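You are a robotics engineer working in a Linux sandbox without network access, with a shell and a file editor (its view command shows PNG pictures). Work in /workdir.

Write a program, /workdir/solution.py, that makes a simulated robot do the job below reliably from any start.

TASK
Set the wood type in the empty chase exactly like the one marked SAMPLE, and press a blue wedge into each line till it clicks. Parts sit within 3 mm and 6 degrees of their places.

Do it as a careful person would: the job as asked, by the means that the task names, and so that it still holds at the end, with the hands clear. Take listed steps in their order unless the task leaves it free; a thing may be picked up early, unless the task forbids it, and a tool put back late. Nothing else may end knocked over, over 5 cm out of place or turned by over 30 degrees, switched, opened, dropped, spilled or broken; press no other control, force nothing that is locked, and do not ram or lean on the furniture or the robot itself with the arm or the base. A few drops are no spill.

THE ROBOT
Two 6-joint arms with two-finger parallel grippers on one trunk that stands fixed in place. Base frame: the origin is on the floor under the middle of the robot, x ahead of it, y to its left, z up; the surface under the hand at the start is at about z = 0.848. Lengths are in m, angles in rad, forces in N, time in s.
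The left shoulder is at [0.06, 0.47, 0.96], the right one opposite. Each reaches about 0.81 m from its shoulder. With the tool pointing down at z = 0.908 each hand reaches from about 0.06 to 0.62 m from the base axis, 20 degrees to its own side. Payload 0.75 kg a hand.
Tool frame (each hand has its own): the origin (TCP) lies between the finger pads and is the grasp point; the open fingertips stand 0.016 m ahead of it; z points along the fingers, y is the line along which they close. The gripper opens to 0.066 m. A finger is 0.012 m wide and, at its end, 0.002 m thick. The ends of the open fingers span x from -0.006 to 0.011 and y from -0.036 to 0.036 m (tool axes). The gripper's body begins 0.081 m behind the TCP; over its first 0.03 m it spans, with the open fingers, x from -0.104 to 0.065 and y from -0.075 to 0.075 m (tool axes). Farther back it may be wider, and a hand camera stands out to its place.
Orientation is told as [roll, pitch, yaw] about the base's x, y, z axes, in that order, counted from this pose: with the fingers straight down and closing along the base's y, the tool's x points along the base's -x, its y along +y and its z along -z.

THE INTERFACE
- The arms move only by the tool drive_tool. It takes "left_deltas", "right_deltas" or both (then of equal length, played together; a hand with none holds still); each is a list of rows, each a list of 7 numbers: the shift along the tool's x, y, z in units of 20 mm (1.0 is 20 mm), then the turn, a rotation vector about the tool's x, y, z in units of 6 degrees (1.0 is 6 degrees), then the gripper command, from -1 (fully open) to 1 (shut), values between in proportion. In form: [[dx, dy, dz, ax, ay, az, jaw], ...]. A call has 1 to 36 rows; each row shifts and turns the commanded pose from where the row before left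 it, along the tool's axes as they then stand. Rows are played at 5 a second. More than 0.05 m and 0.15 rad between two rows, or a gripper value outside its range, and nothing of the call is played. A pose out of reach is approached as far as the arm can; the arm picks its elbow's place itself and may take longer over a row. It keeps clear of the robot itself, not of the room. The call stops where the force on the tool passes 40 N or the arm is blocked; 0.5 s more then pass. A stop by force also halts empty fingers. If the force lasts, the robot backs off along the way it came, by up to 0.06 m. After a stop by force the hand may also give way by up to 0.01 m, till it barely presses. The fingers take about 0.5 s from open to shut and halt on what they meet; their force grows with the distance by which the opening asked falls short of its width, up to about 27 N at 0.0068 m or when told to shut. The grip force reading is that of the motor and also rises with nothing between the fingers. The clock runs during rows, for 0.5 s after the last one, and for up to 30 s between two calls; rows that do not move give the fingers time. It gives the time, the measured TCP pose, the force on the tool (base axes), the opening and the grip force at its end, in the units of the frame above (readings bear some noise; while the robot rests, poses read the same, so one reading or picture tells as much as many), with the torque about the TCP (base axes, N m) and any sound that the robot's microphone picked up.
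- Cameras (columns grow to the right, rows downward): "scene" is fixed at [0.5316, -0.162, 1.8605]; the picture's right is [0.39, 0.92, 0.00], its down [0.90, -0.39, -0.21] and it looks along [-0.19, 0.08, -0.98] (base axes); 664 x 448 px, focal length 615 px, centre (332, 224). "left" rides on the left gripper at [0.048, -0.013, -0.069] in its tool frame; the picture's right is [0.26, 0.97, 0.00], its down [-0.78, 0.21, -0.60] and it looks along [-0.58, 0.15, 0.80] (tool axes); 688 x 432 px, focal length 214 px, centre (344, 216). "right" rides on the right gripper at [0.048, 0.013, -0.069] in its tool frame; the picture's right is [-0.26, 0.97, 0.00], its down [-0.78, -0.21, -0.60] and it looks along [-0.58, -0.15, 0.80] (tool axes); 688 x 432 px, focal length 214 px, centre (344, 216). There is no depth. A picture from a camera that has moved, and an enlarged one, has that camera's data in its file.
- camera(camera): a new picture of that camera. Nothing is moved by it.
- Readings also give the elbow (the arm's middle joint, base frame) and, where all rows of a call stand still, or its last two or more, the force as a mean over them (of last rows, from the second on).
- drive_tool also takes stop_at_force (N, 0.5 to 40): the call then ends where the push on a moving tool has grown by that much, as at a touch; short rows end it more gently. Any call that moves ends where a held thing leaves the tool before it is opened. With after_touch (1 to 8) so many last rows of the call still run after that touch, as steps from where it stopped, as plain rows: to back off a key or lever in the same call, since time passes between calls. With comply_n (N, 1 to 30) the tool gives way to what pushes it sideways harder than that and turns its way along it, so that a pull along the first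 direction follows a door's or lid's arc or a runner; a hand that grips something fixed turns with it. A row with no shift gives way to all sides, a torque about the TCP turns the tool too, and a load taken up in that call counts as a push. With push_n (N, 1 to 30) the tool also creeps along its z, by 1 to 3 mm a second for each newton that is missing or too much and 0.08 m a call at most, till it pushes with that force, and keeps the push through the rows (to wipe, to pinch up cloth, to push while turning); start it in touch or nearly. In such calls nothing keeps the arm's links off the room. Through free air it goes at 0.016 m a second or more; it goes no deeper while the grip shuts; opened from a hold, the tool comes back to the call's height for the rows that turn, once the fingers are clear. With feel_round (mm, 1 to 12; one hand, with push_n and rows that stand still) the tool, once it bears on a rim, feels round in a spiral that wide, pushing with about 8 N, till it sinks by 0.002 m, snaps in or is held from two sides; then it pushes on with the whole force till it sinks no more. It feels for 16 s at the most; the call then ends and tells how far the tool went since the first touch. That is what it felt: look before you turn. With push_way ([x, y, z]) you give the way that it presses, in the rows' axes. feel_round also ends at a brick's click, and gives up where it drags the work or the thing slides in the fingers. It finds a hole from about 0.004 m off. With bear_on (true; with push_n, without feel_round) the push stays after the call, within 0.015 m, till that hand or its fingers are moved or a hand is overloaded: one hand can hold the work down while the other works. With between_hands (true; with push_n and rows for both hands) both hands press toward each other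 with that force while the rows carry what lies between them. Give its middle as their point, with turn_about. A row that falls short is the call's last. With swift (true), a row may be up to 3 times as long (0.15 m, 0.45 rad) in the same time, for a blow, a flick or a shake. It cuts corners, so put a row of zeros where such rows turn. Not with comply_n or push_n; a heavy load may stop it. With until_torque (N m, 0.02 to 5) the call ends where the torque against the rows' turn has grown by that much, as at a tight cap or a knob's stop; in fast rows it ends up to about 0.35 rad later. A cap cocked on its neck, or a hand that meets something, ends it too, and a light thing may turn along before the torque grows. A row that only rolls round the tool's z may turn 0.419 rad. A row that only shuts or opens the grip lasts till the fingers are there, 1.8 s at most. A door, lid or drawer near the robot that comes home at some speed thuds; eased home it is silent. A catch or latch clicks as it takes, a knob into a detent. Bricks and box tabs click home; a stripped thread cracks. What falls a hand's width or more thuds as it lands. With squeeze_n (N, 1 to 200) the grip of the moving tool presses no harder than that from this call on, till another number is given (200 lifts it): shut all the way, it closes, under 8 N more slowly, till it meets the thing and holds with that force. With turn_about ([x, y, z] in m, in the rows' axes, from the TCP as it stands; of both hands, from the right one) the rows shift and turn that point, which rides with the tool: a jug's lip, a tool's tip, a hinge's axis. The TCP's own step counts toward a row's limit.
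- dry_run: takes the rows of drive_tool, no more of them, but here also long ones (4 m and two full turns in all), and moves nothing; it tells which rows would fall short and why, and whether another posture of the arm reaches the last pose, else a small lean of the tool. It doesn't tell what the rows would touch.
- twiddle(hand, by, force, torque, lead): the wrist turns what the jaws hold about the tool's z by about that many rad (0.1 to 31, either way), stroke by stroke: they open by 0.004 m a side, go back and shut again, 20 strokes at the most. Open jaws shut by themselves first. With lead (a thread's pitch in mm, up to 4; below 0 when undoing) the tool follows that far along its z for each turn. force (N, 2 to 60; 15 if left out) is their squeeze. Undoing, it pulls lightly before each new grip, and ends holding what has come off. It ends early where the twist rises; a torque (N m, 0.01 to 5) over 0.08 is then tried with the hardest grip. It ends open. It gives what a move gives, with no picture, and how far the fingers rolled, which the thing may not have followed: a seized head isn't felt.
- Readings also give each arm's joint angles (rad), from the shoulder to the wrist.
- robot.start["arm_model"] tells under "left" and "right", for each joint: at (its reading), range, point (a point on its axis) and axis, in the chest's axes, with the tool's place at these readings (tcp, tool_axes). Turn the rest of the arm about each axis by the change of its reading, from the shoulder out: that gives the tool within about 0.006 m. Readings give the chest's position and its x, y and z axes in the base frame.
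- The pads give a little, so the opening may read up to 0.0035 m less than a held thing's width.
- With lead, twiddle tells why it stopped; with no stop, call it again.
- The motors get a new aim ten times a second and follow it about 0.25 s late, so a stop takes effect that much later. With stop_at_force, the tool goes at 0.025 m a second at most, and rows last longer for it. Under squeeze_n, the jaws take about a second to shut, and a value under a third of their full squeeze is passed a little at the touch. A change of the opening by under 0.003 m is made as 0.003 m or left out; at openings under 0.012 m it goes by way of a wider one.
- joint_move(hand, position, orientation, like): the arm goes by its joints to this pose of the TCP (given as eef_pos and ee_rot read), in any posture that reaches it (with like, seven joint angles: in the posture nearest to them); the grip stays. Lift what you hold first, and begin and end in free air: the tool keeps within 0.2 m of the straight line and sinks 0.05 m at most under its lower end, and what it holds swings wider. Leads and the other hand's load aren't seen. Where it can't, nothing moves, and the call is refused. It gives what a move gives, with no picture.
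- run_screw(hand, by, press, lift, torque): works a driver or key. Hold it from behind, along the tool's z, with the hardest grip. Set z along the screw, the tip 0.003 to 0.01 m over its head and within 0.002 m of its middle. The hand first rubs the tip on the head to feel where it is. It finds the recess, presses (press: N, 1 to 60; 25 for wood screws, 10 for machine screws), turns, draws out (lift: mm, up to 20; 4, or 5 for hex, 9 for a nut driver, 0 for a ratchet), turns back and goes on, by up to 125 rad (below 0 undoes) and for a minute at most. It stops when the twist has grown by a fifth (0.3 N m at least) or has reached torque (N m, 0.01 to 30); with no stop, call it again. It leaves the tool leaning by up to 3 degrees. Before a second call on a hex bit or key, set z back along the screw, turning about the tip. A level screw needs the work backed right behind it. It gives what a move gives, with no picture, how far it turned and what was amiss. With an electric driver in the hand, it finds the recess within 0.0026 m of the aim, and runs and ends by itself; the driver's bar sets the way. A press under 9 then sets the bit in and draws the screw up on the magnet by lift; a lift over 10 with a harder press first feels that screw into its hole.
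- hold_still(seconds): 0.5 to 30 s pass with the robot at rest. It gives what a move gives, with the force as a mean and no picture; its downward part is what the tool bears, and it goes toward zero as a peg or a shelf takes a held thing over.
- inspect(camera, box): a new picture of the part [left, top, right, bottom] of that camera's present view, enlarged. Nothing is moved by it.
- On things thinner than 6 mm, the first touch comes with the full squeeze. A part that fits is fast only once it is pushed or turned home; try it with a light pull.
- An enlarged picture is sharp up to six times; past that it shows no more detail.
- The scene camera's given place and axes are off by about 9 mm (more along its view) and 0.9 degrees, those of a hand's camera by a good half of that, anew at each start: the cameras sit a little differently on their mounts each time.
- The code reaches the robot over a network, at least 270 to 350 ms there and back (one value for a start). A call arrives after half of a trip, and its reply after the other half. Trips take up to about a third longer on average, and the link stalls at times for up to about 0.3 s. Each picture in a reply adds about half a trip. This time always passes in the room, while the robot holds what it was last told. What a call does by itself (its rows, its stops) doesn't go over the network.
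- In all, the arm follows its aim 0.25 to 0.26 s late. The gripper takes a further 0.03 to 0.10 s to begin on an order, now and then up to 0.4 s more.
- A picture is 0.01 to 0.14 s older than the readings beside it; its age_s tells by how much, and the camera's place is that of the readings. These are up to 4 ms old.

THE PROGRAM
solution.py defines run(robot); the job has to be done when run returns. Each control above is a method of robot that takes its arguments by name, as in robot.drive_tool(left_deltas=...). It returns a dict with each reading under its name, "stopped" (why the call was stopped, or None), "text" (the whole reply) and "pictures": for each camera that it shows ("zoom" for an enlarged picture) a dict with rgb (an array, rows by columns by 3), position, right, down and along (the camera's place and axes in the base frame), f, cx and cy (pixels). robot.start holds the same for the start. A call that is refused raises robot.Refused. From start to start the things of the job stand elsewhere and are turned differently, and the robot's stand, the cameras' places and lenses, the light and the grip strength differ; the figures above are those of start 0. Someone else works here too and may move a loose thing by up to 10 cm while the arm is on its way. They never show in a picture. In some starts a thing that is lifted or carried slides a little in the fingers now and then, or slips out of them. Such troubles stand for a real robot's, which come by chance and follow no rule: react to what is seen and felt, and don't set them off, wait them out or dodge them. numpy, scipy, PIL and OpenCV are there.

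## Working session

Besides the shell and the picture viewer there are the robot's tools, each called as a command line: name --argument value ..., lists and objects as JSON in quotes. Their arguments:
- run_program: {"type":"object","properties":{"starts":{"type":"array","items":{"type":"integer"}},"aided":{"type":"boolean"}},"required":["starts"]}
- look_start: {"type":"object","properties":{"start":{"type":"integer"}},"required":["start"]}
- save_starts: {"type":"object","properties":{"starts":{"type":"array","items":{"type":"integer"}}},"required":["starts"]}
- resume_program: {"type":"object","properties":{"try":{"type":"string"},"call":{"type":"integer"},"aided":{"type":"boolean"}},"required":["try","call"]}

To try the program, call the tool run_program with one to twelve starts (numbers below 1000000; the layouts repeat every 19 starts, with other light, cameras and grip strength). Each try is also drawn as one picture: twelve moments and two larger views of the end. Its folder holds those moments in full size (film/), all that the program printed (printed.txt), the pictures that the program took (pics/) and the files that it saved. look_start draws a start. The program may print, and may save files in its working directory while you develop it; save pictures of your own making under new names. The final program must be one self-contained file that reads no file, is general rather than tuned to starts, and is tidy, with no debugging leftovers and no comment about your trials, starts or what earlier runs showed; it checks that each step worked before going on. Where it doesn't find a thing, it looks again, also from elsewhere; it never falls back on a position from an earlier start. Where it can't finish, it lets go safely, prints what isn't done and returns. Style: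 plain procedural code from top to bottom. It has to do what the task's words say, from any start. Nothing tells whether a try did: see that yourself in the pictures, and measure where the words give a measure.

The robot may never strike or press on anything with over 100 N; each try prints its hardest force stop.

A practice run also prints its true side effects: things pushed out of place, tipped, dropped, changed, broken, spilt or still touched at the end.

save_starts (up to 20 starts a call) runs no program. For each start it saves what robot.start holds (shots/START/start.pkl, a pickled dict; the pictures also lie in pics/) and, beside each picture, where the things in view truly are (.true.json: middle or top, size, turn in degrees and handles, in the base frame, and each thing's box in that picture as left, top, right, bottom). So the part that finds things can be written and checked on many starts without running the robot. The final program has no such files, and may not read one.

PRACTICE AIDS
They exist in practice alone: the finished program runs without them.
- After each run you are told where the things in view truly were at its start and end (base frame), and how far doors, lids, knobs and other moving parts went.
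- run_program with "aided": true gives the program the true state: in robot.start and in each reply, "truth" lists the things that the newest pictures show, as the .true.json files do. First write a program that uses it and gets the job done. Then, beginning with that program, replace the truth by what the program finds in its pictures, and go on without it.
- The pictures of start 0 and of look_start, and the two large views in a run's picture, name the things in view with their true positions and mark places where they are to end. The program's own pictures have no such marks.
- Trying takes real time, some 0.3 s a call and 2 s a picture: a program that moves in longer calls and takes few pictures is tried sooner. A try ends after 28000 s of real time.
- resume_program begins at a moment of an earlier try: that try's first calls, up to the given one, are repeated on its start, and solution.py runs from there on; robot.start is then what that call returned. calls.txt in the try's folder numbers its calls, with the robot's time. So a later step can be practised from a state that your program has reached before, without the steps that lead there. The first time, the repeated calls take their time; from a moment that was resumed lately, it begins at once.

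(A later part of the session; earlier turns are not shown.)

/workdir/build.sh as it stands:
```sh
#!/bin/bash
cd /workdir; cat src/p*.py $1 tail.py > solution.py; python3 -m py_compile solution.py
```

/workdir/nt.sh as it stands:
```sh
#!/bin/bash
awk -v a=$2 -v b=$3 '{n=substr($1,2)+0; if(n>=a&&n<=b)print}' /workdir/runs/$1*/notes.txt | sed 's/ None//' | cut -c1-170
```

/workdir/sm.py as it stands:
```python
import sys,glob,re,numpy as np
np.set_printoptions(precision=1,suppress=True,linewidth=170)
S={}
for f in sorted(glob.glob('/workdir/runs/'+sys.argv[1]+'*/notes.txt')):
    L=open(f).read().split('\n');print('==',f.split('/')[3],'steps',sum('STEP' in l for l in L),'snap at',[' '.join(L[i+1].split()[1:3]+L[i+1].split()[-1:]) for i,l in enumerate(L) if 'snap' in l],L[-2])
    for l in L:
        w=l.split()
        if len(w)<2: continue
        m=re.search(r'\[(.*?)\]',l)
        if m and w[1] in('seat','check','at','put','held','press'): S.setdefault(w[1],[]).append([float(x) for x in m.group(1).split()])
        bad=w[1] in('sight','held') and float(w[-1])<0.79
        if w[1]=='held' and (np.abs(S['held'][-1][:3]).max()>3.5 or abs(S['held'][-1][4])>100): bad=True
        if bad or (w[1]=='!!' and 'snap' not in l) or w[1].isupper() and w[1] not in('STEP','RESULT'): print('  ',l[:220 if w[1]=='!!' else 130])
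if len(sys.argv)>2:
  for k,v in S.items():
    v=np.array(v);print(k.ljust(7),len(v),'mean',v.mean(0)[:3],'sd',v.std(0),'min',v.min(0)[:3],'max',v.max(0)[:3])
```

```bash
cd /workdir && cat src/p5_hand.py; cat tail.py; cat xslip.py
```

```text
# ---------------------------------------------------------------- handling the parts

def approach(job, hand, model, pose, tool, beside):
    """Come down over a thing, looking at it, to a little above a tool pose in its frame. Gives its pose."""
    arm, height = job.arms[hand], 0.03 + max(depth_of(model, pose, pose @ tool), 0.004)
    if arm.misses > 2:
        arm.errors, arm.doubt, arm.misses = np.zeros(len(ARM_ERRORS)), spread_of(*ARM_ERRORS), 0
    for attempt in range(4):
        blur = np.sqrt(np.trace(apparent_doubt(job, hand, tool_now(job, hand))[1][:3, :3]) / 3)
        (move if attempt else travel)(job, hand, [raised(pose @ tool, height if blur < 0.008 else 0.12)])
        seen = sight(job, hand, model, pose, beside)
        if blur < 0.006:
            break
    require(blur < 0.006, "the hand's place stays unclear")
    return seen


def depth_of(model, pose, tool):
    """How far the pads lie below the top of a thing."""
    return carry(pose, model.corners)[:, 2].max() - carry(tool, PAD)[2]


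def let_go(job, hand):
    here, job.arms[hand].load = tool_now(job, hand), None
    set_jaws(job, hand, min(job.reading[hand + "_width"] + 0.016, 0.066))
    move(job, hand, [raised(here, 0.002), raised(here, 0.035)], 0.012)


def pick(job, hand, part, grasp, width):
    """Take a loose part and measure how it sits in the fingers."""
    arm, others = job.arms[hand], others_than(job, part)
    arm.opening = width + 0.015
    seen = approach(job, hand, *part, grasp, others + parts_set(job))
    goal = arm.taken_at = eased(job, hand, seen @ grasp, 0.3)
    settle(job, hand, raised(goal, 0.014 + depth_of(part[0], seen, goal)), 0.002)
    move(job, hand, [goal], 0.008)
    settle(job, hand, goal, 0.0018, 3)
    note("at grasp", to_twist(inverse(goal) @ tool_now(job, hand)) * 1e3)
    arm.grasp, job.loose = inverse(seen) @ tool_now(job, hand), others
    gripped = abs(set_jaws(job, hand, 0.0) + 0.001 - width) < 0.004
    note("shut", job.reading[hand + "_width"] * 1e3, width * 1e3, job.reading[hand + "_gripper_force"])
    if not gripped:
        let_go(job, hand)
    require(gripped, "the fingers missed a part")
    arm.load = part[0]
    move(job, hand, [raised(goal, 0.04)], 0.015)
    sight_held(job, hand)


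def put_down(job, hand, spot):
    """Lower the load onto a spot, step by step till the hand no longer follows, and release it."""
    arm = job.arms[hand]
    travel(job, hand, [raised(eased(job, hand, spot @ arm.grasp, 0.4), 0.035)])
    sight_held(job, hand)
    goal = eased(job, hand, spot @ arm.grasp, 0.4)
    lowest = [carry(pose, arm.load.skin[:, 0])[:, 2].min() for pose in (spot, goal @ inverse(arm.grasp))]
    goal = raised(goal, lowest[0] - lowest[1])
    move(job, hand, [raised(goal, 0.012)], 0.01)
    for depth in np.arange(-0.002, 0.02, 0.004):
        before = tool_now(job, hand)
        move(job, hand, [raised(goal, -depth)], 0.005, press=0.0)
        note("put", depth * 1e3, to_twist(inverse(spot) @ tool_now(job, hand) @ inverse(arm.grasp)) * 1e3, job.reading[hand + "_contact_force"])
        if before[2, 3] - tool_now(job, hand)[2, 3] < 0.0018:
            break
    require(distance(tool_now(job, hand), goal) < 0.014, "something lies where a part was to be put")
    job.last_put = spot
    let_go(job, hand)


def seat(job, hand, slot, chase):
    """Tip the load in against one wall of its line, level it, close it up and lower it. True if it went in."""
    arm, place = job.arms[hand], chase @ slot.place
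    wall = np.sign(carry(inverse(place), shoulder(hand))[1])
    edge, grasp = shift(0, wall * BODY / 2, 0), inverse(place) @ eased(job, hand, place @ arm.grasp, 0.08)

    def at(along, across, height, roll=0.0):
        tipped = edge @ turn("x", -wall * roll) @ inverse(edge)
        return place @ shift(slot.way * along, wall * across, height) @ tipped @ grasp

    def offset():
        note("seat", to_twist(inverse(place) @ tool_now(job, hand) @ inverse(arm.grasp)) * 1e3 * [slot.way, wall, 1, 1, 1, 1], job.reading[hand + "_contact_force"])
        return (inverse(place) @ tool_now(job, hand) @ inverse(arm.grasp))[:3, 3] * [slot.way, wall, 1]

    entry, lead = (0.0, 0.0) if slot.model.colour == BLUE else (0.008, 0.003)
    move(job, hand, [at(0.008, -0.003, 0.014, 0.14)], 0.008)
    settle(job, hand, at(entry, -0.003, 0.014, 0.14))
    move(job, hand, [at(entry, -0.003, 0.002, 0.14)], 0.003, press=0.0)
    for more in (0.0, 0.0025, 0.005):
        push = 0.003 + more
        move(job, hand, [at(entry, more - 0.002, 0.001, 0.14), at(entry, push, 0.001, 0.13)], 0.002, press=0.0)
        move(job, hand, [at(entry, push, 0.001, 0.1), at(entry, push - 0.0015, 0.001 - more)], 0.002, press=0.0)
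        _, across, height = offset()
        if height < 0.006 or across > 0.004:
            break
        note("AGAIN")
    if height > 0.006 or abs(across) > 0.004:
        return False
    move(job, hand, [at(-lead, across, 0.0015), at(-lead, across, -0.002)], 0.003, press=0.0)
    for more in (0.003, 0.006):
        along, _, height = offset()
        if along < 0.001 and height < 0.002:
            break
        move(job, hand, [at(-lead - more * (along > 0.001), across, -0.002 - more * (height > 0.002))], 0.003, press=0.0)
    return True


def set_part(job, hand, slot):
    """Carry the load to the chase and leave it in its slot."""
    arm = job.arms[hand]
    entry = slot.place @ shift(slot.way * 0.008, 0, 0)
    for _ in range(3):
        tool = inverse(job.chase) @ eased(job, hand, job.chase @ entry @ arm.grasp, 0.15)
        chase = approach(job, hand, job.frame, job.chase, tool, parts_set(job))
        require(sight_held(job, hand), "a part sits badly in the fingers")
        slot.filled = slot.seated = seat(job, hand, slot, chase)
        if slot.seated:
            break
        note("RETRY")
        move(job, hand, [raised(tool_now(job, hand), 0.03)], 0.008)
    require(slot.seated, "a part did not go into its line")
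    job.last_put = job.chase @ slot.place
    let_go(job, hand)


def press_wedge(job, slot):
    """Press on a wedge with the shut fingertips, harder and harder, till it clicks.

    One that keeps failing to click is given up as badly seated, so that it gets set anew.
    """
    hand, tool = plan_press(job, slot)
    job.arms[hand].opening = 0.04
    goal = approach(job, hand, job.frame, job.chase, tool, parts_set(job)) @ tool
    set_jaws(job, hand, 0.0)
    settle(job, hand, raised(goal, 0.008))
    for force in range(0, 30, 2):
        move(job, hand, [raised(goal, -0.001)], 0.003, press=force)
        miss = carry(tool_now(job, hand), FINGERTIP) - carry(goal, FINGERTIP)
        note("press", force, miss * 1e3, job.reading[hand + "_contact_force"])
        if job.clicked or np.linalg.norm(miss) > 0.008 or np.linalg.norm(job.reading[hand + "_contact_force"]) > 36:
            break
    move(job, hand, [raised(tool_now(job, hand), 0.03)], 0.008)
    slot.seated = job.clicked or job.setbacks % 4 < 3
    require(job.clicked, "a wedge did not click")


def put_loads_back(job):
    """Put down what the hands still hold. True if there was anything."""
    laden = [hand for hand in SIDE if job.arms[hand].load]
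    for hand in laden:
        put_down(job, hand, plan_put_back(job, hand))
    return bool(laden)


def look_out(job, hand):
    """A wide view of the work area from a hand's camera."""
    travel(job, hand, [tool_over((0.36, 0.24 * SIDE[hand], job.table + 0.2), -0.7 * SIDE[hand], 0.6)])
    return hand_view(job, hand)


def overview(job):
    """A wide view of the work area; after setbacks the cameras take turns."""
    camera = ("scene", "right", "left")[job.setbacks % 3]
    if camera == "scene":
        return scene_view(job)
    view = look_out(job, camera)
    park(job, camera)
    return view


def look_round(job):
    """Search for the missing parts from another side, with the cameras on the hands."""
    for hand, middle in (("left", job.tray), ("right", np.r_[job.chase[:2, 3], job.tray[2]])):
        if missing(job):
            lumps = find_lumps(look_out(job, hand), middle, parts_known(job))
            points = [point for point, _ in lumps if not in_chase(job.sample, point)]
            points.sort(key=lambda point: np.linalg.norm(point - middle))
            examine(job, points[:8], lambda point: hand_view(job, hand, point, 0.1))
            park(job, hand)


def take_step(job, slot):
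    """Do the next thing that brings a slot nearer to being done."""
    if put_loads_back(job):
        return
    if job.setbacks > 1 and not slot.filled and all(model.kind is not slot.model for model, _ in job.loose):
        look_round(job)
    plan = plan_tidying(job)
    if np.isinf(plan.cost) or job.setbacks % 3 == 2:
        if slot.filled:
            press_wedge(job, slot)
            return
        plan = min(plan_step(job, slot), plan, key=lambda plan: np.isinf(plan.cost))
    require(np.isfinite(plan.cost), "the next part is out of sight or out of reach")
    if plan.final and slot.seated:
        require(not is_missing(job, slot.model), "a part is no longer seen in its line")
        slot.seated = False
        return
    note("STEP", plan.hand, plan.part[0].size[0] * 1e3, plan.part[1][:2, 3] * 1e3, plan.goal[:2, 3] * 1e3, "cost", plan.cost, "tilt", np.degrees(np.arcsin(np.array([plan.part[1] @ plan.grasp, plan.goal @ plan.grasp])[:, 2, 0])), plan.final, plan.part[1][2, :3], plan.goal[2, :3])
    pick(job, plan.hand, plan.part, plan.grasp, plan.width)
    if plan.final:
        set_part(job, plan.hand, slot)
    else:
        put_down(job, plan.hand, plan_put_back(job, plan.hand) if is_stray(job, plan.part) else plan.goal)


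def next_slot(job):
    """The slot to work on: all the type first, then the wedges. One that keeps failing waits for the others."""
    slots = [next(slot for slot in line if not slot.filled or slot is line[-1]) for line in job.lines if not line[-1].locked]
    return min((slot for slot in slots if slot.setbacks < MOST_SETBACKS),
               key=lambda slot: (slot.model.colour == BLUE, slot.setbacks // 5), default=None)


def clear_hands(job):
    """Put down what is still held and take both hands away from the work."""
    for hand in list(SIDE) * 4:
        try:
            if job.arms[hand].load:
                put_down(job, hand, plan_put_back(job, hand))
            park(job, hand)
        except job.troubles as trouble:
            print("Could not clear the", hand, "hand:", trouble)
            job.setbacks += 1


def report(job):
    """Take a last look at the chase and print what isn't done."""
    if not job.lines:
        print("Not done: the sample could not be read, so nothing was set.")
        return
    view = scene_view(job, job.chase[:3, 3], 0.25)
    for number, line in enumerate(job.lines, 1):
        amiss = sum(not (slot.filled and is_set(job, view, slot)) for slot in line)
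        if amiss:
            print(f"Not done: {amiss} of the parts of line {number} are not seen in their places.")
        if not line[-1].locked:
            print(f"Not done: the wedge of line {number} has not clicked.")
        elif not amiss:
            print(f"Line {number} is set and locked.")


def run(robot):
    job = SimpleNamespace(robot=robot, reading=robot.start, troubles=(RuntimeError, ValueError, robot.Refused),
                          scene_pose=view_of(robot.start["pictures"]["scene"]).pose,
                          arms={hand: new_arm(robot.start, hand) for hand in SIDE},
                          frame=chase_model(), table=TABLE_HEIGHT, lines=[], loose=[], before=None,
                          last_put=np.eye(4), clicked=False, setbacks=0, dice=np.random.default_rng(0))
    job = restore(job)
    for _ in range(MOST_STEPS):
        slot, job.clicked = None, False
        try:
            for hand in SIDE:
                if not job.arms[hand].calibrated:
                    calibrate(job, hand)
                park(job, hand)
            if not job.lines:
                read_sample(job, overview(job))
            checkpoint(job)
            survey(job)
            slot = next_slot(job)
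            if slot is None:
                note("DONE")
                break
            job.setbacks = slot.setbacks
            take_step(job, slot)
        except job.troubles as trouble:
            note("SETBACK", str(trouble)[:80])
            print("Setback:", trouble)
            job.setbacks += 1
        if slot:
            slot.setbacks, slot.locked = job.setbacks, job.clicked and slot.filled and slot.model.colour == BLUE
        if job.setbacks > MOST_SETBACKS:
            break
    clear_hands(job)
    report(job)




# ---- development harness
import pickle as _pk, time as _time, traceback as _tb
_N=[0]
def _fmt(a):
    if isinstance(a,np.ndarray): return '['+' '.join('%.1f'%x for x in a.ravel())+']'
    if isinstance(a,(float,np.floating)): return '%.2f'%a
    if isinstance(a,(list,tuple)): return '('+' '.join(_fmt(x) for x in a)+')'
    return str(a)
def note(*a,view=None):
    print('#%d'%_N[0],*[_fmt(x) for x in a],flush=True,file=_N[2] if _N[2:] else None)
    if view is not None and _N[1:]:
        v,m,p,s=view
        _pk.dump((_N[0],a[0],v.pose,v.tool,v.opening,(m.size[0],m.kind is m) if m.colour!=DARK else None,p,[(x.corners,y) for x,y in s]),_N[1]);_N[1].flush()
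_RESUME=None
def checkpoint(job):
    d=dict(vars(job));d.pop('before');d.pop('troubles');r=d.pop('robot');d['pics']={c:dict(p,rgb=np.zeros(p['rgb'].shape[:2]+(0,))) for c,p in r.start['pictures'].items()}
    import zlib;open('job%d.z'%_N[0],'wb').write(zlib.compress(_pk.dumps(d)))
def restore(job):
    if _RESUME is None: return job
    import zlib,base64
    d=_pk.loads(zlib.decompress(base64.b85decode(_RESUME)));job.robot.start=dict(job.robot.start,pictures=d.pop('pics'))
    vars(job).update(d);job.before=scene_view(job);job.before.maps=job.before.maps*0;return job
class _Proxy:
    def __init__(s,r):
        s.r=r;s.start=r.start;s.Refused=r.Refused;s.f=open('log.pkl','wb');s.dump('start',{},r.start);_N.append(open('fits.pkl','wb'));_N.append(open('notes.txt','w'))
    def dump(s,n,k,r):
        r=dict(r);r['pictures']={c:{a:b for a,b in p.items() if a!='rgb'} for c,p in r.get('pictures',{}).items()}
        _pk.dump((n,k,r),s.f);s.f.flush()
    def __getattr__(s,n):
        def f(**k):
            _N[0]+=1
            r=getattr(s.r,n)(**k);s.dump(n,k,r)
            if n not in('camera','inspect'):
                odd=[l for l in r['text'].split('\n') if not l.startswith(('t:','left_','right_','chest','left joints allow','right joints allow')) and 'stops so far' not in l and l.strip()]
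                if odd or r['stopped']: note('!!',r['stopped'],odd)
            return r
        return f
_run=run
def run(robot):
    try: _run(_Proxy(robot))
    finally: note('cpu',_time.process_time())

_play=play;_D={'n':0}
def play(job,hand,aims):
    arm=job.arms[hand]
    if 'dice' not in _D: _D['dice']=np.random.default_rng(int(abs(job.robot.start['left_eef_pos'][0])*1e4))
    dice=_D['dice']
    if arm.load is not None and len(aims)>10 and job.setbacks==0 and _D['n']<SLIPS and dice.random()<RATE:
        k=int(dice.integers(1,len(aims)-1));_play(job,hand,aims[:k]);_D['n']+=1
        note('INJECT',arm.load.size[0]*1e3,tool_now(job,hand)[:3,3]*1e3)
        arm.opening=job.reading[hand+'_width']+0.005;load,arm.load=arm.load,None;_play(job,hand,aims[k:k+2]);arm.opening=0.0;arm.load=load;_play(job,hand,[arm.aim]*2)
    else: _play(job,hand,aims)
SLIPS=8;RATE=0.35
```

```bash
cd /workdir && rm -rf src_v5 && cp -r src src_v5 && sed -i 's/SLIPS=8;RATE=0.35/SLIPS=4;RATE=0.2/' xslip.py && ./build.sh xslip.py && df -h /workdir | tail -1 && du -sh runs
```

```text
/dev/vda        252G  8.2G   73G  11% /
6.7G	runs
```

run_program --starts '[3,5,7,11,16,13]'

```text
start 3: the program ran to its end; ended at 1731 s after 981 calls; force stops 0; side effects: none; picture: runs/024_start3/film.png
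truly, at the start (base frame, m): empty type chase middle [0.421, -0.158, 0.855], turned -84.0 degrees; letter c block middle [0.585, 0.127, 0.862], turned -97.0 degrees; letter r block middle [0.474, 0.14, 0.862], turned -97.0 degrees; letter a block middle [0.598, 0.234, 0.862], turned -97.0 degrees; letter f block middle [0.53, 0.134, 0.862], turned -97.0 degrees; letter t block middle [0.487, 0.248, 0.862], turned -97.0 degrees; diamond ornament block middle [0.523, 0.08, 0.862], turned -97.0 degrees; letter f block middle [0.412, 0.093, 0.862], turned -97.0 degrees; letter a block middle [0.592, 0.181, 0.862], turned -97.0 degrees; letter i block middle [0.461, 0.033, 0.862], turned -97.0 degrees; letter r block middle [0.542, 0.241, 0.862], turned -97.0 degrees; diamond ornament block middle [0.48, 0.194, 0.862], turned -97.0 degrees; letter t block middle [0.517, 0.026, 0.862], turned -97.0 degrees; letter o block middle [0.572, 0.02, 0.862], turned -97.0 degrees; letter d block middle [0.406, 0.04, 0.862], turned -97.0 degrees; letter a block middle [0.425, 0.201, 0.862], turned -97.0 degrees
truly, at the end (base frame, m): empty type chase middle [0.42, -0.158, 0.855], turned -84.0 degrees; letter c block middle [0.479, -0.214, 0.863], turned -84.0 degrees; letter r block middle [0.417, -0.133, 0.863], turned -84.0 degrees; letter a block middle [0.422, -0.176, 0.863], turned -84.0 degrees; letter f block middle [0.425, -0.203, 0.863], turned -84.0 degrees; letter t block middle [0.467, -0.107, 0.863], turned -84.0 degrees; diamond ornament block middle [0.416, -0.109, 0.863], turned -84.0 degrees; letter f block middle [0.47, -0.13, 0.863], turned -84.0 degrees; letter a block middle [0.367, -0.146, 0.863], turned -84.0 degrees; letter i block middle [0.42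, -0.154, 0.863], turned -84.0 degrees; letter r block middle [0.476, -0.187, 0.863], turned -84.0 degrees; diamond ornament block middle [0.427, -0.224, 0.863], turned 96.0 degrees; letter t block middle [0.376, -0.227, 0.863], turned -84.0 degrees; letter o block middle [0.373, -0.201, 0.863], turned -84.0 degrees; letter d block middle [0.37, -0.174, 0.863], turned -84.0 degrees; letter a block middle [0.472, -0.157, 0.863], turned -84.0 degrees
Setback: a part slipped out of the fingers
Setback: the hand did not get to its place
Line 1 is set and locked.
Line 2 is set and locked.
Line 3 is set and locked.

start 5: the program ran to its end; ended at 1240 s after 734 calls; force stops 0; side effects: none; picture: runs/024_start5/film.png
truly, at the start (base frame, m): empty type chase middle [0.367, -0.256, 0.865], turned -81.0 degrees; letter c block middle [0.492, 0.051, 0.873], turned -86.0 degrees; letter r block middle [0.38, 0.044, 0.873], turned -86.0 degrees; letter a block middle [0.484, 0.159, 0.873], turned -86.0 degrees; letter f block middle [0.436, 0.048, 0.873], turned -86.0 degrees; letter t block middle [0.372, 0.151, 0.873], turned -86.0 degrees; diamond ornament block middle [0.439, -0.006, 0.873], turned -86.0 degrees; letter f block middle [0.328, -0.014, 0.873], turned -86.0 degrees; letter a block middle [0.488, 0.105, 0.873], turned -86.0 degrees; letter i block middle [0.387, -0.064, 0.873], turned -86.0 degrees; letter r block middle [0.428, 0.155, 0.873], turned -86.0 degrees; diamond ornament block middle [0.376, 0.097, 0.873], turned -86.0 degrees; letter t block middle [0.443, -0.06, 0.873], turned -86.0 degrees; letter o block middle [0.499, -0.056, 0.873], turned -86.0 degrees; letter d block middle [0.332, -0.068, 0.873], turned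 -86.0 degrees; letter a block middle [0.32, 0.093, 0.873], turned -86.0 degrees
truly, at the end (base frame, m): empty type chase middle [0.371, -0.256, 0.865], turned -81.0 degrees; letter c block middle [0.432, -0.309, 0.874], turned -81.0 degrees; letter r block middle [0.428, -0.281, 0.874], turned -81.0 degrees; letter a block middle [0.374, -0.274, 0.874], turned -81.0 degrees; letter f block middle [0.378, -0.3, 0.874], turned -81.0 degrees; letter t block middle [0.33, -0.327, 0.874], turned -81.0 degrees; diamond ornament block middle [0.382, -0.321, 0.874], turned -81.0 degrees; letter f block middle [0.419, -0.225, 0.874], turned -81.0 degrees; letter a block middle [0.317, -0.247, 0.874], turned -81.0 degrees; letter i block middle [0.371, -0.252, 0.874], turned -81.0 degrees; letter r block middle [0.367, -0.231, 0.874], turned -81.0 degrees; diamond ornament block middle [0.363, -0.208, 0.874], turned -81.0 degrees; letter t block middle [0.415, -0.202, 0.874], turned -81.0 degrees; letter o block middle [0.326, -0.302, 0.874], turned -81.0 degrees; letter d block middle [0.321, -0.275, 0.874], turned -81.0 degrees; letter a block middle [0.423, -0.252, 0.874], turned -81.0 degrees
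Setback: a part slipped out of the fingers
Setback: a thing is not where it was last seen
Setback: a part slipped out of the fingers
Line 1 is set and locked.
Line 2 is set and locked.
Line 3 is set and locked.

start 7: the program ran to its end; ended at 1292 s after 753 calls; force stops 0; side effects: none; picture: runs/024_start7/film.png
truly, at the start (base frame, m): empty type chase middle [0.401, -0.188, 0.867], turned -93.0 degrees; letter c block middle [0.504, 0.115, 0.874], turned -88.0 degrees; letter r block middle [0.393, 0.112, 0.874], turned -88.0 degrees; letter a block middle [0.501, 0.223, 0.874], turned -88.0 degrees; letter f block middle [0.449, 0.113, 0.874], turned -88.0 degrees; letter t block middle [0.389, 0.22, 0.874], turned -88.0 degrees; diamond ornament block middle [0.45, 0.059, 0.874], turned -88.0 degrees; letter f block middle [0.338, 0.056, 0.874], turned -88.0 degrees; letter a block middle [0.503, 0.169, 0.874], turned -88.0 degrees; letter i block middle [0.396, 0.004, 0.874], turned -88.0 degrees; letter r block middle [0.445, 0.221, 0.874], turned -88.0 degrees; diamond ornament block middle [0.391, 0.166, 0.874], turned -88.0 degrees; letter t block middle [0.452, 0.005, 0.874], turned -88.0 degrees; letter o block middle [0.508, 0.007, 0.874], turned -88.0 degrees; letter d block middle [0.34, 0.002, 0.874], turned -88.0 degrees; letter a block middle [0.335, 0.164, 0.874], turned -88.0 degrees
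truly, at the end (base frame, m): empty type chase middle [0.401, -0.188, 0.867], turned -93.0 degrees; letter c block middle [0.449, -0.253, 0.875], turned -93.0 degrees; letter r block middle [0.45, -0.225, 0.875], turned -93.0 degrees; letter a block middle [0.349, -0.168, 0.875], turned -93.0 degrees; letter f block middle [0.398, -0.233, 0.875], turned -93.0 degrees; letter t block middle [0.345, -0.249, 0.875], turned -93.0 degrees; diamond ornament block middle [0.404, -0.14, 0.875], turned -93.0 degrees; letter f block middle [0.454, -0.168, 0.875], turned -93.0 degrees; letter a block middle [0.399, -0.206, 0.875], turned -93.0 degrees; letter i block middle [0.4, -0.184, 0.875], turned -93.0 degrees; letter r block middle [0.402, -0.163, 0.875], turned -93.0 degrees; diamond ornament block middle [0.397, -0.254, 0.875], turned -93.0 degrees; letter t block middle [0.455, -0.145, 0.875], turned -93.0 degrees; letter o block middle [0.347, -0.223, 0.875], turned -93.0 degrees; letter d block middle [0.348, -0.196, 0.875], turned -93.0 degrees; letter a block middle [0.452, -0.195, 0.875], turned -93.0 degrees
Setback: the hand did not get to its place
Line 1 is set and locked.
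Line 2 is set and locked.
Line 3 is set and locked.

start 11: the program ran to its end; ended at 1443 s after 815 calls; force stops 0; side effects: none; picture: runs/024_start11/film.png
truly, at the start (base frame, m): empty type chase middle [0.478, -0.219, 0.853], turned -80.0 degrees; letter c block middle [0.512, 0.102, 0.861], turned -83.0 degrees; letter r block middle [0.401, 0.089, 0.861], turned -83.0 degrees; letter a block middle [0.499, 0.21, 0.861], turned -83.0 degrees; letter f block middle [0.457, 0.096, 0.861], turned -83.0 degrees; letter t block middle [0.388, 0.196, 0.861], turned -83.0 degrees; diamond ornament block middle [0.463, 0.042, 0.861], turned -83.0 degrees; letter f block middle [0.352, 0.029, 0.861], turned -83.0 degrees; letter a block middle [0.506, 0.156, 0.861], turned -83.0 degrees; letter i block middle [0.414, -0.018, 0.861], turned -83.0 degrees; letter r block middle [0.444, 0.203, 0.861], turned -83.0 degrees; diamond ornament block middle [0.395, 0.143, 0.861], turned -83.0 degrees; letter t block middle [0.47, -0.012, 0.861], turned -83.0 degrees; letter o block middle [0.525, -0.005, 0.861], turned -83.0 degrees; letter d block middle [0.358, -0.025, 0.861], turned -83.0 degrees; letter a block middle [0.339, 0.136, 0.861], turned -83.0 degrees
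truly, at the end (base frame, m): empty type chase middle [0.475, -0.22, 0.853], turned -79.0 degrees; letter c block middle [0.537, -0.272, 0.862], turned -79.0 degrees; letter r block middle [0.532, -0.245, 0.862], turned -79.0 degrees; letter a block middle [0.478, -0.238, 0.862], turned -79.0 degrees; letter f block middle [0.483, -0.265, 0.862], turned -79.0 degrees; letter t block middle [0.435, -0.293, 0.862], turned -79.0 degrees; diamond ornament block middle [0.465, -0.172, 0.862], turned -80.0 degrees; letter f block middle [0.522, -0.188, 0.862], turned -79.0 degrees; letter a block middle [0.42, -0.213, 0.862], turned -80.0 degrees; letter i block middle [0.474, -0.217, 0.862], turned -79.0 degrees; letter r block middle [0.47, -0.196, 0.862], turned -79.0 degrees; diamond ornament block middle [0.487, -0.286, 0.862], turned -79.0 degrees; letter t block middle [0.517, -0.165, 0.862], turned -79.0 degrees; letter o block middle [0.43, -0.267, 0.862], turned -79.0 degrees; letter d block middle [0.425, -0.241, 0.862], turned -79.0 degrees; letter a block middle [0.527, -0.215, 0.862], turned -79.0 degrees
Setback: a part slipped out of the fingers
Line 1 is set and locked.
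Line 2 is set and locked.
Line 3 is set and locked.

start 16: the program ran to its end; ended at 1525 s after 933 calls; force stops 0; side effects: none; picture: runs/024_start16/film.png
truly, at the start (base frame, m): empty type chase middle [0.46, -0.143, 0.849], turned -87.0 degrees; letter c block middle [0.56, 0.137, 0.856], turned -87.0 degrees; letter r block middle [0.448, 0.13, 0.856], turned -87.0 degrees; letter a block middle [0.554, 0.245, 0.856], turned -87.0 degrees; letter f block middle [0.504, 0.134, 0.856], turned -87.0 degrees; letter t block middle [0.442, 0.238, 0.856], turned -87.0 degrees; diamond ornament block middle [0.507, 0.08, 0.856], turned -87.0 degrees; letter f block middle [0.396, 0.073, 0.856], turned -87.0 degrees; letter a block middle [0.557, 0.191, 0.856], turned -87.0 degrees; letter i block middle [0.455, 0.023, 0.856], turned -87.0 degrees; letter r block middle [0.498, 0.241, 0.856], turned -87.0 degrees; diamond ornament block middle [0.445, 0.184, 0.856], turned -87.0 degrees; letter t block middle [0.511, 0.026, 0.856], turned -87.0 degrees; letter o block middle [0.566, 0.029, 0.856], turned -87.0 degrees; letter d block middle [0.399, 0.019, 0.856], turned -87.0 degrees; letter a block middle [0.389, 0.181, 0.856], turned -87.0 degrees
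truly, at the end (base frame, m): empty type chase middle [0.46, -0.143, 0.849], turned -87.0 degrees; letter c block middle [0.515, -0.203, 0.857], turned -87.0 degrees; letter r block middle [0.458, -0.118, 0.857], turned -87.0 degrees; letter a block middle [0.407, -0.128, 0.857], turned -87.0 degrees; letter f block middle [0.462, -0.188, 0.857], turned -87.0 degrees; letter t block middle [0.509, -0.094, 0.857], turned -87.0 degrees; diamond ornament block middle [0.457, -0.094, 0.857], turned -87.0 degrees; letter f block middle [0.511, -0.118, 0.857], turned -87.0 degrees; letter a block middle [0.461, -0.161, 0.857], turned -87.0 degrees; letter i block middle [0.46, -0.139, 0.857], turned -87.0 degrees; letter r block middle [0.513, -0.175, 0.857], turned -87.0 degrees; diamond ornament block middle [0.463, -0.209, 0.857], turned -87.0 degrees; letter t block middle [0.411, -0.209, 0.857], turned -87.0 degrees; letter o block middle [0.409, -0.183, 0.857], turned -87.0 degrees; letter d block middle [0.408, -0.156, 0.857], turned -87.0 degrees; letter a block middle [0.512, -0.145, 0.857], turned -87.0 degrees
Setback: a part slipped out of the fingers
Setback: a part slipped out of the fingers
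Setback: a part slipped out of the fingers
Line 1 is set and locked.
Line 2 is set and locked.
Line 3 is set and locked.

start 13: the program ran to its end; ended at 1882 s after 1008 calls; force stops 0; side effects: none; picture: runs/024_start13/film.png
truly, at the start (base frame, m): empty type chase middle [0.386, -0.207, 0.866], turned -102.0 degrees; letter c block middle [0.47, 0.066, 0.873], turned -94.0 degrees; letter r block middle [0.358, 0.075, 0.873], turned -94.0 degrees; letter a block middle [0.478, 0.174, 0.873], turned -94.0 degrees; letter f block middle [0.414, 0.07, 0.873], turned -94.0 degrees; letter t block middle [0.366, 0.182, 0.873], turned -94.0 degrees; diamond ornament block middle [0.41, 0.017, 0.873], turned -94.0 degrees; letter f block middle [0.298, 0.025, 0.873], turned -94.0 degrees; letter a block middle [0.474, 0.12, 0.873], turned -94.0 degrees; letter i block middle [0.35, -0.033, 0.873], turned -94.0 degrees; letter r block middle [0.422, 0.178, 0.873], turned -94.0 degrees; diamond ornament block middle [0.362, 0.128, 0.873], turned -94.0 degrees; letter t block middle [0.406, -0.037, 0.873], turned -94.0 degrees; letter o block middle [0.461, -0.042, 0.873], turned -94.0 degrees; letter d block middle [0.294, -0.029, 0.873], turned -94.0 degrees; letter a block middle [0.306, 0.133, 0.873], turned -94.0 degrees
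truly, at the end (base frame, m): empty type chase middle [0.383, -0.207, 0.866], turned -103.0 degrees; letter c block middle [0.42, -0.279, 0.874], turned -103.0 degrees; letter r block middle [0.426, -0.252, 0.874], turned -103.0 degrees; letter a block middle [0.379, -0.224, 0.874], turned -103.0 degrees; letter f block middle [0.373, -0.251, 0.874], turned -103.0 degrees; letter t block middle [0.318, -0.257, 0.874], turned -103.0 degrees; diamond ornament block middle [0.368, -0.271, 0.874], turned -103.0 degrees; letter f block middle [0.438, -0.196, 0.874], turned -103.0 degrees; letter a block middle [0.336, -0.178, 0.874], turned -103.0 degrees; letter i block middle [0.384, -0.203, 0.874], turned -103.0 degrees; letter r block middle [0.388, -0.182, 0.874], turned -103.0 degrees; diamond ornament block middle [0.393, -0.159, 0.874], turned -103.0 degrees; letter t block middle [0.443, -0.173, 0.874], turned -103.0 degrees; letter o block middle [0.323, -0.232, 0.874], turned -103.0 degrees; letter d block middle [0.33, -0.206, 0.874], turned -103.0 degrees; letter a block middle [0.433, -0.222, 0.874], turned -103.0 degrees
Setback: a part slipped out of the fingers
Setback: a part slipped out of the fingers
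Setback: a part slipped out of the fingers
Setback: the fingers missed a part
Setback: the fingers missed a part
Setback: the fingers missed a part
Setback: a thing is not where it was last seen
Setback: the fingers missed a part
Setback: the fingers missed a part
Setback: the fingers missed a part
Setback: the fingers missed a part
Setback: the fingers missed a part
Setback: the fingers missed a part
Setback: the fingers missed a part
Setback: the fingers missed a part
Setback: the fingers missed a part
Setback: the fingers missed a part
Setback: the fingers missed a part
Line 1 is set and locked.
Line 2 is set and locked.
Line 3 is set and locked.
```

```bash
cd /workdir && python3 sm.py 024; for s in 3 5 7 11 16 13; do echo "== $s"; grep -nE "INJECT|SETBACK|RETRY|UNSOUND|CHASE LOST" runs/024_start$s/notes.txt | cut -c1-160; done
```

```text
== 024_start11 steps 33 snap at ['press 4 17.40)', 'press 2 14.30)', 'press 4 17.00)'] #815 cpu 95.98
   #403 held right 18.55 [-1.8 -0.4 4.1 2.6 -73.2 4.2] 0.89
   #649 INJECT 16.00 [339.9 174.3 916.9]
   #651 SETBACK a part slipped out of the fingers
   #711 held left 16.00 [0.2 0.4 1.7 -0.1 -157.0 -1.6] 0.98
   #814 DONE
== 024_start13 steps 48 snap at ['press 10 17.10)', 'press 6 12.40)', 'press 8 20.80)'] #1008 cpu 201.16
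   #185 INJECT 18.89 [399.7 -14.7 952.8]
   #187 SETBACK a part slipped out of the fingers
   #253 INJECT 30.81 [294.1 12.9 951.5]
   #255 SETBACK a part slipped out of the fingers
   #372 INJECT 18.89 [372.5 -109.4 948.9]
   #374 SETBACK a part slipped out of the fingers
   #388 held left 18.89 [-3.5 1.0 3.7 1.4 -3.6 1.7] 0.97
   #409 SETBACK the fingers missed a part
   #423 SETBACK the fingers missed a part
   #436 SETBACK the fingers missed a part
   #444 SETBACK a thing is not where it was last seen
   #456 SETBACK the fingers missed a part
   #468 SETBACK the fingers missed a part
   #523 SETBACK the fingers missed a part
   #535 SETBACK the fingers missed a part
   #570 SETBACK the fingers missed a part
   #583 SETBACK the fingers missed a part
   #619 SETBACK the fingers missed a part
   #632 SETBACK the fingers missed a part
   #694 SETBACK the fingers missed a part
   #707 SETBACK the fingers missed a part
   #763 held left 18.89 [-0.7 0.1 -1.0 2.2 -297.9 -1.0] 0.96
   #783 held left 18.89 [-2.9 0.4 4.2 -0.8 12.8 4.5] 0.99
   #805 SETBACK the fingers missed a part
   #817 held left 18.89 [-0.6 0.0 -1.2 0.5 -115.2 -1.6] 0.94
   #1007 DONE
== 024_start16 steps 39 snap at ['press 6 18.10)', 'press 4 11.60)', 'press 4 10.20)'] #933 cpu 113.12
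   #71 held left 27.56 [2.9 0.2 -6.7 -1.1 -22.9 0.1] 0.97
   #178 INJECT 31.49 [455.5 -76.5 912.4]
   #180 SETBACK a part slipped out of the fingers
   #321 INJECT 19.03 [389.4 0.6 912.0]
   #323 SETBACK a part slipped out of the fingers
   #334 sight right 19.03 blur 2.08 [0.2 0.5 2.0 -2.0 16.1 3.4] 0.70
   #383 INJECT 23.54 [426.7 -140.7 912.3]
   #385 SETBACK a part slipped out of the fingers
   #404 held right 23.54 [0.8 -0.2 -1.3 -2.8 147.8 7.9] 0.93
   #637 held left 28.17 [-0.7 0.2 -5.0 0.2 16.1 3.5] 0.97
   #932 DONE
== 024_start3 steps 41 snap at ['press 4 11.40)', 'press 4 14.00)', 'press 2 12.10)'] #981 cpu 117.37
   #312 INJECT 19.75 [418.3 -45.7 907.5]
   #314 SETBACK a part slipped out of the fingers
   #637 SETBACK the hand did not get to its place
   #737 held left 32.03 [-2.1 0.4 4.6 2.1 64.8 -1.6] 0.88
   #980 DONE
== 024_start5 steps 29 snap at ['press 8 22.90)', 'press 8 18.60)', 'press 2 13.20)'] #734 cpu 84.52
   #333 INJECT 29.06 [367.0 -208.3 925.7]
   #335 SETBACK a part slipped out of the fingers
   #373 held right 29.06 [0.8 0.1 5.1 -1.7 -52.1 1.0] 0.88
   #625 sight right 179.10 blur 2.20 [0.0 0.1 -0.4 -4.2 4.6 -0.7] 0.75
   #625 SETBACK a thing is not where it was last seen
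   #692 INJECT 16.00 [316.1 -119.7 930.1]
   #694 SETBACK a part slipped out of the fingers
   #733 DONE
== 024_start7 steps 31 snap at ['press 4 12.10)', 'press 4 16.80)', 'press 2 17.60)'] #753 cpu 91.93
   #94 SETBACK the hand did not get to its place
   #752 DONE
== 3
201:#312 INJECT 19.75 [418.3 -45.7 907.5]
202:#314 SETBACK a part slipped out of the fingers
485:#637 SETBACK the hand did not get to its place
== 5
240:#333 INJECT 29.06 [367.0 -208.3 925.7]
241:#335 SETBACK a part slipped out of the fingers
571:#625 SETBACK a thing is not where it was last seen
644:#692 INJECT 16.00 [316.1 -119.7 930.1]
645:#694 SETBACK a part slipped out of the fingers
== 7
56:#94 SETBACK the hand did not get to its place
== 11
595:#649 INJECT 16.00 [339.9 174.3 916.9]
596:#651 SETBACK a part slipped out of the fingers
== 16
109:#178 INJECT 31.49 [455.5 -76.5 912.4]
110:#180 SETBACK a part slipped out of the fingers
213:#321 INJECT 19.03 [389.4 0.6 912.0]
214:#323 SETBACK a part slipped out of the fingers
270:#383 INJECT 23.54 [426.7 -140.7 912.3]
271:#385 SETBACK a part slipped out of the fingers
== 13
116:#185 INJECT 18.89 [399.7 -14.7 952.8]
117:#187 SETBACK a part slipped out of the fingers
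168:#253 INJECT 30.81 [294.1 12.9 951.5]
169:#255 SETBACK a part slipped out of the fingers
284:#372 INJECT 18.89 [372.5 -109.4 948.9]
285:#374 SETBACK a part slipped out of the fingers
324:#409 SETBACK the fingers missed a part
342:#423 SETBACK the fingers missed a part
360:#436 SETBACK the fingers missed a part
377:#444 SETBACK a thing is not where it was last seen
395:#456 SETBACK the fingers missed a part
413:#468 SETBACK the fingers missed a part
476:#523 SETBACK the fingers missed a part
495:#535 SETBACK the fingers missed a part
538:#570 SETBACK the fingers missed a part
558:#583 SETBACK the fingers missed a part
603:#619 SETBACK the fingers missed a part
624:#632 SETBACK the fingers missed a part
697:#694 SETBACK the fingers missed a part
719:#707 SETBACK the fingers missed a part
849:#805 SETBACK the fingers missed a part
```

View /workdir/runs/024_start13/film.png

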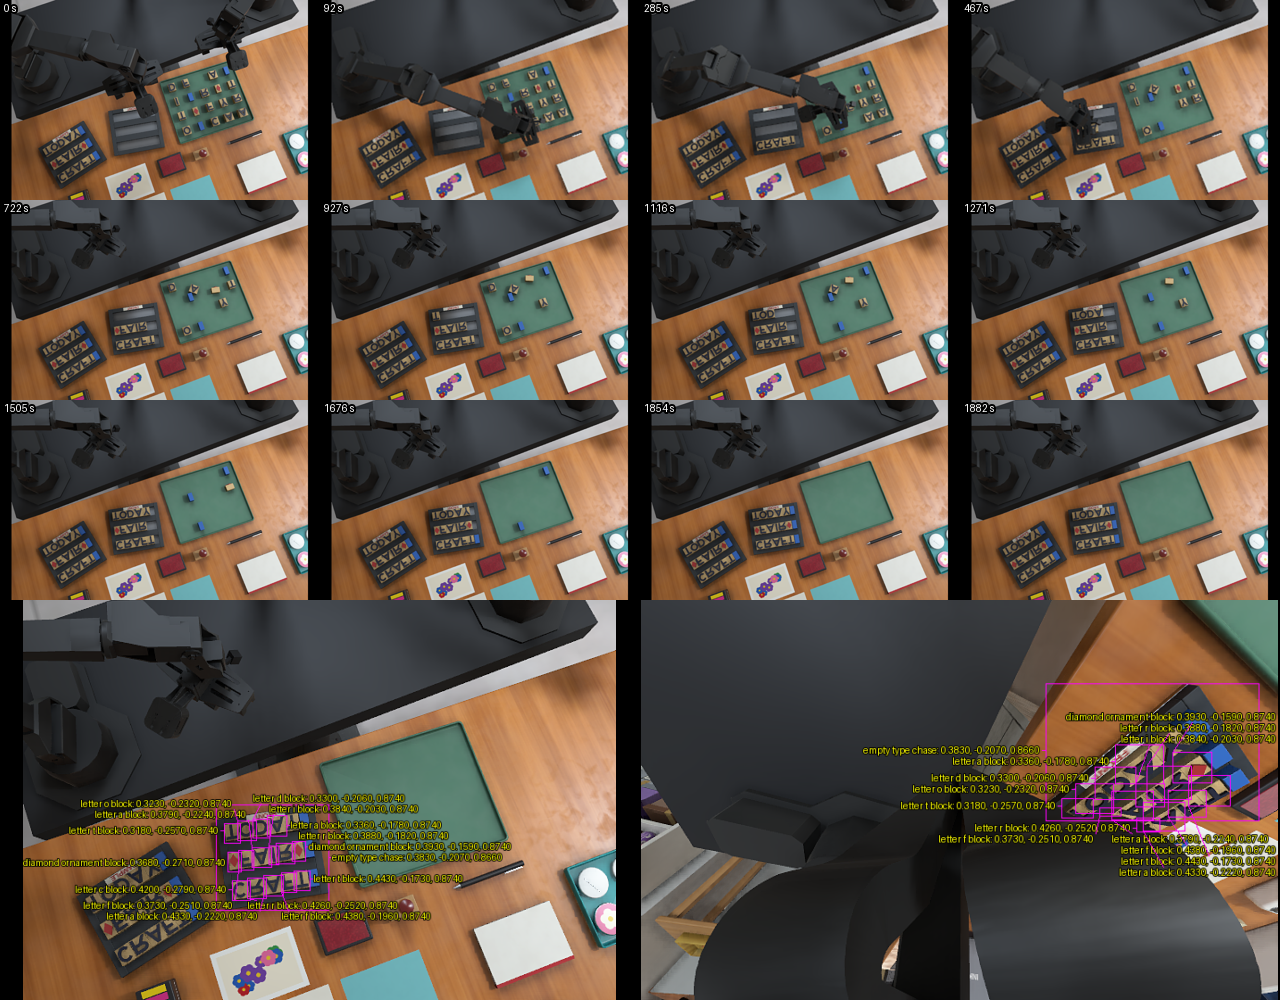

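```bash
cd /workdir && ./nt.sh 024_start13 372 470 | grep -v "check" | cut -c1-220; echo ...; ./nt.sh 024_start13 750 850 | grep -v check | cut -c1-220
```

```text
#372 INJECT 18.89 [372.5 -109.4 948.9]
#374 SETBACK a part slipped out of the fingers
#377 chase [372.8 -230.8 876.3] -102.81 0.97
#379 identify 18.89 [372.0 -120.7 896.3] 95.96 [-0.0 -0.0 -1.0] [78.0 98.5] True True
#379 survey 9 missing 0
#379 STEP left 18.89 [372.0 -120.7] [329.7 88.8] cost 27.35 tilt [35.0 -34.4] False [-0.0 -0.0 -1.0] [0.9 0.0 -0.4]
#381 astray left 18.89 blur 3.20 [-1.5 -4.3 -4.8 18.7 -26.9 -8.0] 1.00
#385 at grasp [0.0 0.1 0.8 -0.7 -3.4 0.4]
#386 shut 28.80 30.00 33.30
#388 held left 18.89 [-3.5 1.0 3.7 1.4 -3.6 1.7] 0.97
#391 held left 18.89 [0.1 0.9 2.0 0.7 -1.7 0.7] 0.97
#393 put -2.00 [-1.1 -1.0 0.4 -2.8 3.8 -1.6] (20.30 -15.20 -1.90)
#394 put 2.00 [-2.1 0.5 0.3 -2.0 2.8 -1.1] (9.70 -9.30 -2.00)
#400 chase [372.9 -230.8 876.3] -102.81 0.98
#402 identify 18.89 [348.6 91.9 900.3] 165.50 [0.0 0.0 -1.0] [78.6 98.5] True True
#402 survey 9 missing 0
#402 STEP left 18.89 [348.6 91.9] [299.7 71.3] cost 26.67 tilt [30.0 -39.4] False [0.0 0.0 -1.0] [0.0 0.9 -0.4]
#404 astray left 18.89 blur 2.48 [0.3 1.5 -5.8 298.7 70.9 -29.4] 0.85
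#406 at grasp [0.2 -0.2 0.0 0.9 2.8 3.9]
#407 shut 22.00 18.89 32.90
#409 SETBACK the fingers missed a part
#412 chase [372.9 -230.8 876.3] -102.82 0.98
#414 identify 18.89 [349.8 91.6 900.3] 166.06 [-0.0 -0.0 -1.0] [78.4 98.6] True True
#414 survey 9 missing 0
#414 STEP left 18.89 [349.8 91.6] [300.4 80.9] cost 26.82 tilt [30.0 -39.4] False [-0.0 -0.0 -1.0] [0.0 -0.9 -0.4]
#417 astray left 18.89 blur 5.60 [0.2 1.7 1.4 21.2 88.1 5.2] 0.99
#420 at grasp [-0.6 0.7 -0.2 -1.3 3.7 0.7]
#421 shut 22.30 18.89 32.80
#423 SETBACK the fingers missed a part
#426 chase [372.9 -230.8 876.3] -102.82 0.98
#428 identify 18.89 [352.5 91.3 900.3] 164.59 [-0.0 0.0 -1.0] [78.3 98.2] True True
#428 survey 9 missing 0
#428 STEP left 18.89 [352.5 91.3] [330.4 98.3] cost 27.53 tilt [30.0 -39.4] False [-0.0 0.0 -1.0] [0.0 -0.9 -0.4]
#431 astray left 18.89 blur 3.68 [-0.3 0.6 1.1 27.5 65.5 1.8] 0.99
#433 at grasp [-0.9 0.3 0.3 0.9 0.6 -3.4]
#434 shut 22.00 18.89 33.30
#436 SETBACK the fingers missed a part
#439 chase [372.9 -230.8 876.3] -102.81 0.98
#441 identify 18.89 [354.5 91.0 900.3] 164.12 [0.0 0.0 -1.0] [78.7 98.5] True True
#441 survey 9 missing 0
#441 STEP left 18.89 [354.5 91.0] [330.0 98.4] cost 27.39 tilt [35.0 -34.4] False [0.0 0.0 -1.0] [0.0 -0.9 -0.4]
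#444 astray left 18.89 blur 3.24 [-14.9 16.6 -54.4 364.8 637.7 -143.2] 0.32
#444 astray left 18.89 blur 3.24 [-1.2 18.0 -51.1 583.0 692.8 -191.2] 0.29
#444 SETBACK a thing is not where it was last seen
#447 chase [372.9 -230.8 876.3] -102.81 0.98
#449 identify 18.89 [299.0 92.0 900.3] 155.07 [-0.0 -0.0 -1.0] [78.6 98.3] True True
#449 survey 9 missing 0
#449 STEP left 18.89 [299.0 92.0] [340.1 97.7] cost 26.67 tilt [30.0 -39.4] False [-0.0 -0.0 -1.0] [0.0 0.9 -0.4]
#451 astray left 18.89 blur 2.83 [1.9 1.2 1.0 -1.9 -74.3 -3.4] 1.00
#453 at grasp [-0.6 0.1 0.9 0.6 1.2 -3.6]
#454 shut 22.30 18.89 33.20
#456 SETBACK the fingers missed a part
#459 chase [372.9 -230.8 876.3] -102.81 0.98
#461 identify 18.89 [301.1 90.8 900.3] 154.26 [0.0 -0.0 -1.0] [78.5 98.0] True True
#461 survey 9 missing 0
#461 STEP left 18.89 [301.1 90.8] [330.4 98.7] cost 26.67 tilt [30.0 -39.4] False [0.0 -0.0 -1.0] [0.0 0.9 -0.4]
#463 astray left 18.89 blur 2.77 [1.4 0.8 0.8 9.3 -72.7 -18.7] 1.00
#465 at grasp [0.3 0.3 0.1 -0.1 1.0 -0.3]
#466 shut 22.30 18.89 33.00
#468 SETBACK the fingers missed a part
...
#753 chase [372.3 -230.6 876.3] -102.71 1.00
#755 identify 18.89 [314.6 84.1 900.3] 155.50 [-0.0 0.0 -1.0] [78.0 97.6] True True
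#755 survey 4 missing 0
#755 STEP left 18.89 [314.6 84.1] [399.7 142.4] cost 27.68 tilt [35.0 -34.4] False [-0.0 0.0 -1.0] [-0.9 0.0 -0.4]
#757 astray left 18.89 blur 2.42 [-0.9 0.5 1.4 -15.5 196.5 -3.6] 0.99
#760 at grasp [-1.3 -0.5 -0.2 -0.4 -3.4 -1.2]
#761 shut 28.80 30.00 33.30
#763 held left 18.89 [-0.7 0.1 -1.0 2.2 -297.9 -1.0] 0.96
#765 held left 18.89 [-0.3 0.1 0.6 0.8 -14.4 -1.2] 0.96
#767 put -2.00 [-1.2 0.0 0.2 3.8 0.7 -2.2] (5.00 -2.00 4.60)
#768 put 2.00 [-0.8 0.1 0.1 -6.8 -17.2 -1.3] (11.60 -3.90 13.80)
#774 chase [372.3 -230.6 876.3] -102.72 1.00
#776 identify 18.89 [393.9 56.5 900.3] 41.31 [0.0 -0.0 -1.0] [76.9 97.4] True True
#776 survey 4 missing 0
#776 STEP left 18.89 [393.9 56.5] [321.4 99.2] cost 28.75 tilt [35.0 -34.4] False [0.0 -0.0 -1.0] [0.9 0.0 -0.4]
#778 astray left 18.89 blur 2.43 [-0.4 0.3 -1.8 -54.7 -8.4 -1.1] 0.99
#780 at grasp [0.9 -0.2 0.5 1.0 1.7 0.8]
#781 shut 29.20 30.00 33.10
#783 held left 18.89 [-2.9 0.4 4.2 -0.8 12.8 4.5] 0.99
#785 held left 18.89 [-0.1 0.5 0.2 -2.4 -6.6 6.7] 0.99
#787 put -2.00 [1.1 0.0 -0.7 -1.8 -0.4 3.4] (4.30 -2.90 4.00)
#788 put 2.00 [-2.5 0.5 0.9 2.7 1.9 -2.4] (2.30 -1.10 4.70)
#789 put 6.00 [-5.5 0.4 1.6 3.6 -3.1 -4.0] (-1.30 1.00 5.50)
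#790 put 10.00 [-6.3 0.0 1.5 2.1 -5.3 0.7] (-3.50 2.90 7.50)
#796 chase [372.3 -230.6 876.3] -102.71 1.00
#798 identify 18.89 [360.3 144.8 900.3] 177.15 [-0.0 -0.0 -1.0] [77.8 97.6] True True
#798 survey 4 missing 0
#798 STEP left 18.89 [360.3 144.8] [328.1 69.4] cost 27.37 tilt [30.0 -39.4] False [-0.0 -0.0 -1.0] [0.0 -0.9 -0.4]
#800 astray left 18.89 blur 2.71 [-2.0 0.6 0.4 -7.0 55.5 -5.8] 0.99
#802 at grasp [-0.2 0.1 0.1 2.5 1.1 -5.3]
#803 shut 22.30 18.89 33.30
#805 SETBACK the fingers missed a part
#808 chase [372.3 -230.6 876.3] -102.72 1.00
#810 identify 18.89 [362.2 144.9 900.3] 176.61 [-0.0 -0.0 -1.0] [77.8 97.4] True True
#810 survey 4 missing 0
#810 STEP left 18.89 [362.2 144.9] [311.5 99.6] cost 27.06 tilt [35.0 -34.4] False [-0.0 -0.0 -1.0] [-0.9 0.0 -0.4]
#812 astray left 18.89 blur 2.65 [0.2 1.7 1.2 9.3 -123.2 -9.1] 1.00
#814 at grasp [0.1 0.1 0.9 -1.7 -3.5 -3.8]
#815 shut 28.80 30.00 33.10
#817 held left 18.89 [-0.6 0.0 -1.2 0.5 -115.2 -1.6] 0.94
#819 held left 18.89 [-0.2 0.0 0.3 0.7 -8.2 -2.8] 0.93
#821 put -2.00 [-2.5 0.6 -1.6 3.5 -2.7 0.1] (3.40 -3.00 8.00)
#822 put 2.00 [-2.3 0.9 -1.7 -1.2 -9.5 4.3] (12.40 -8.40 14.10)
#828 chase [372.3 -230.6 876.3] -102.72 1.00
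#830 identify 18.89 [279.2 35.9 889.8] -44.30 [1.0 -0.0 -0.0] [74.3 97.9] True True
#830 survey 4 missing 0
#830 STEP left 18.89 [279.2 35.9] [280.1 -41.6] cost 6.03 tilt [35.0 -34.4] False [1.0 -0.0 -0.0] [0.4 0.0 0.9]
#832 astray left 18.89 blur 2.69 [0.0 0.5 -0.8 5.4 28.0 -12.2] 0.99
#835 at grasp [-0.5 -0.5 0.3 0.3 -0.1 1.8]
#836 shut 28.80 30.00 33.20
#838 held left 18.89 [-0.6 -0.1 0.4 -0.1 34.9 2.3] 0.97
#840 held left 18.89 [0.0 -0.1 0.0 -0.7 12.6 3.4] 0.98
#842 put -2.00 [0.3 0.4 1.2 0.2 -3.4 -2.8] (2.00 -1.80 5.10)
#843 put 2.00 [-0.8 -0.4 -1.4 0.4 0.9 -1.9] (0.90 -0.70 7.00)
#844 put 6.00 [-1.7 -0.7 -1.3 2.3 6.1 2.0] (1.70 1.30 9.20)
#849 chase [372.3 -230.6 876.3] -102.72 1.00
```

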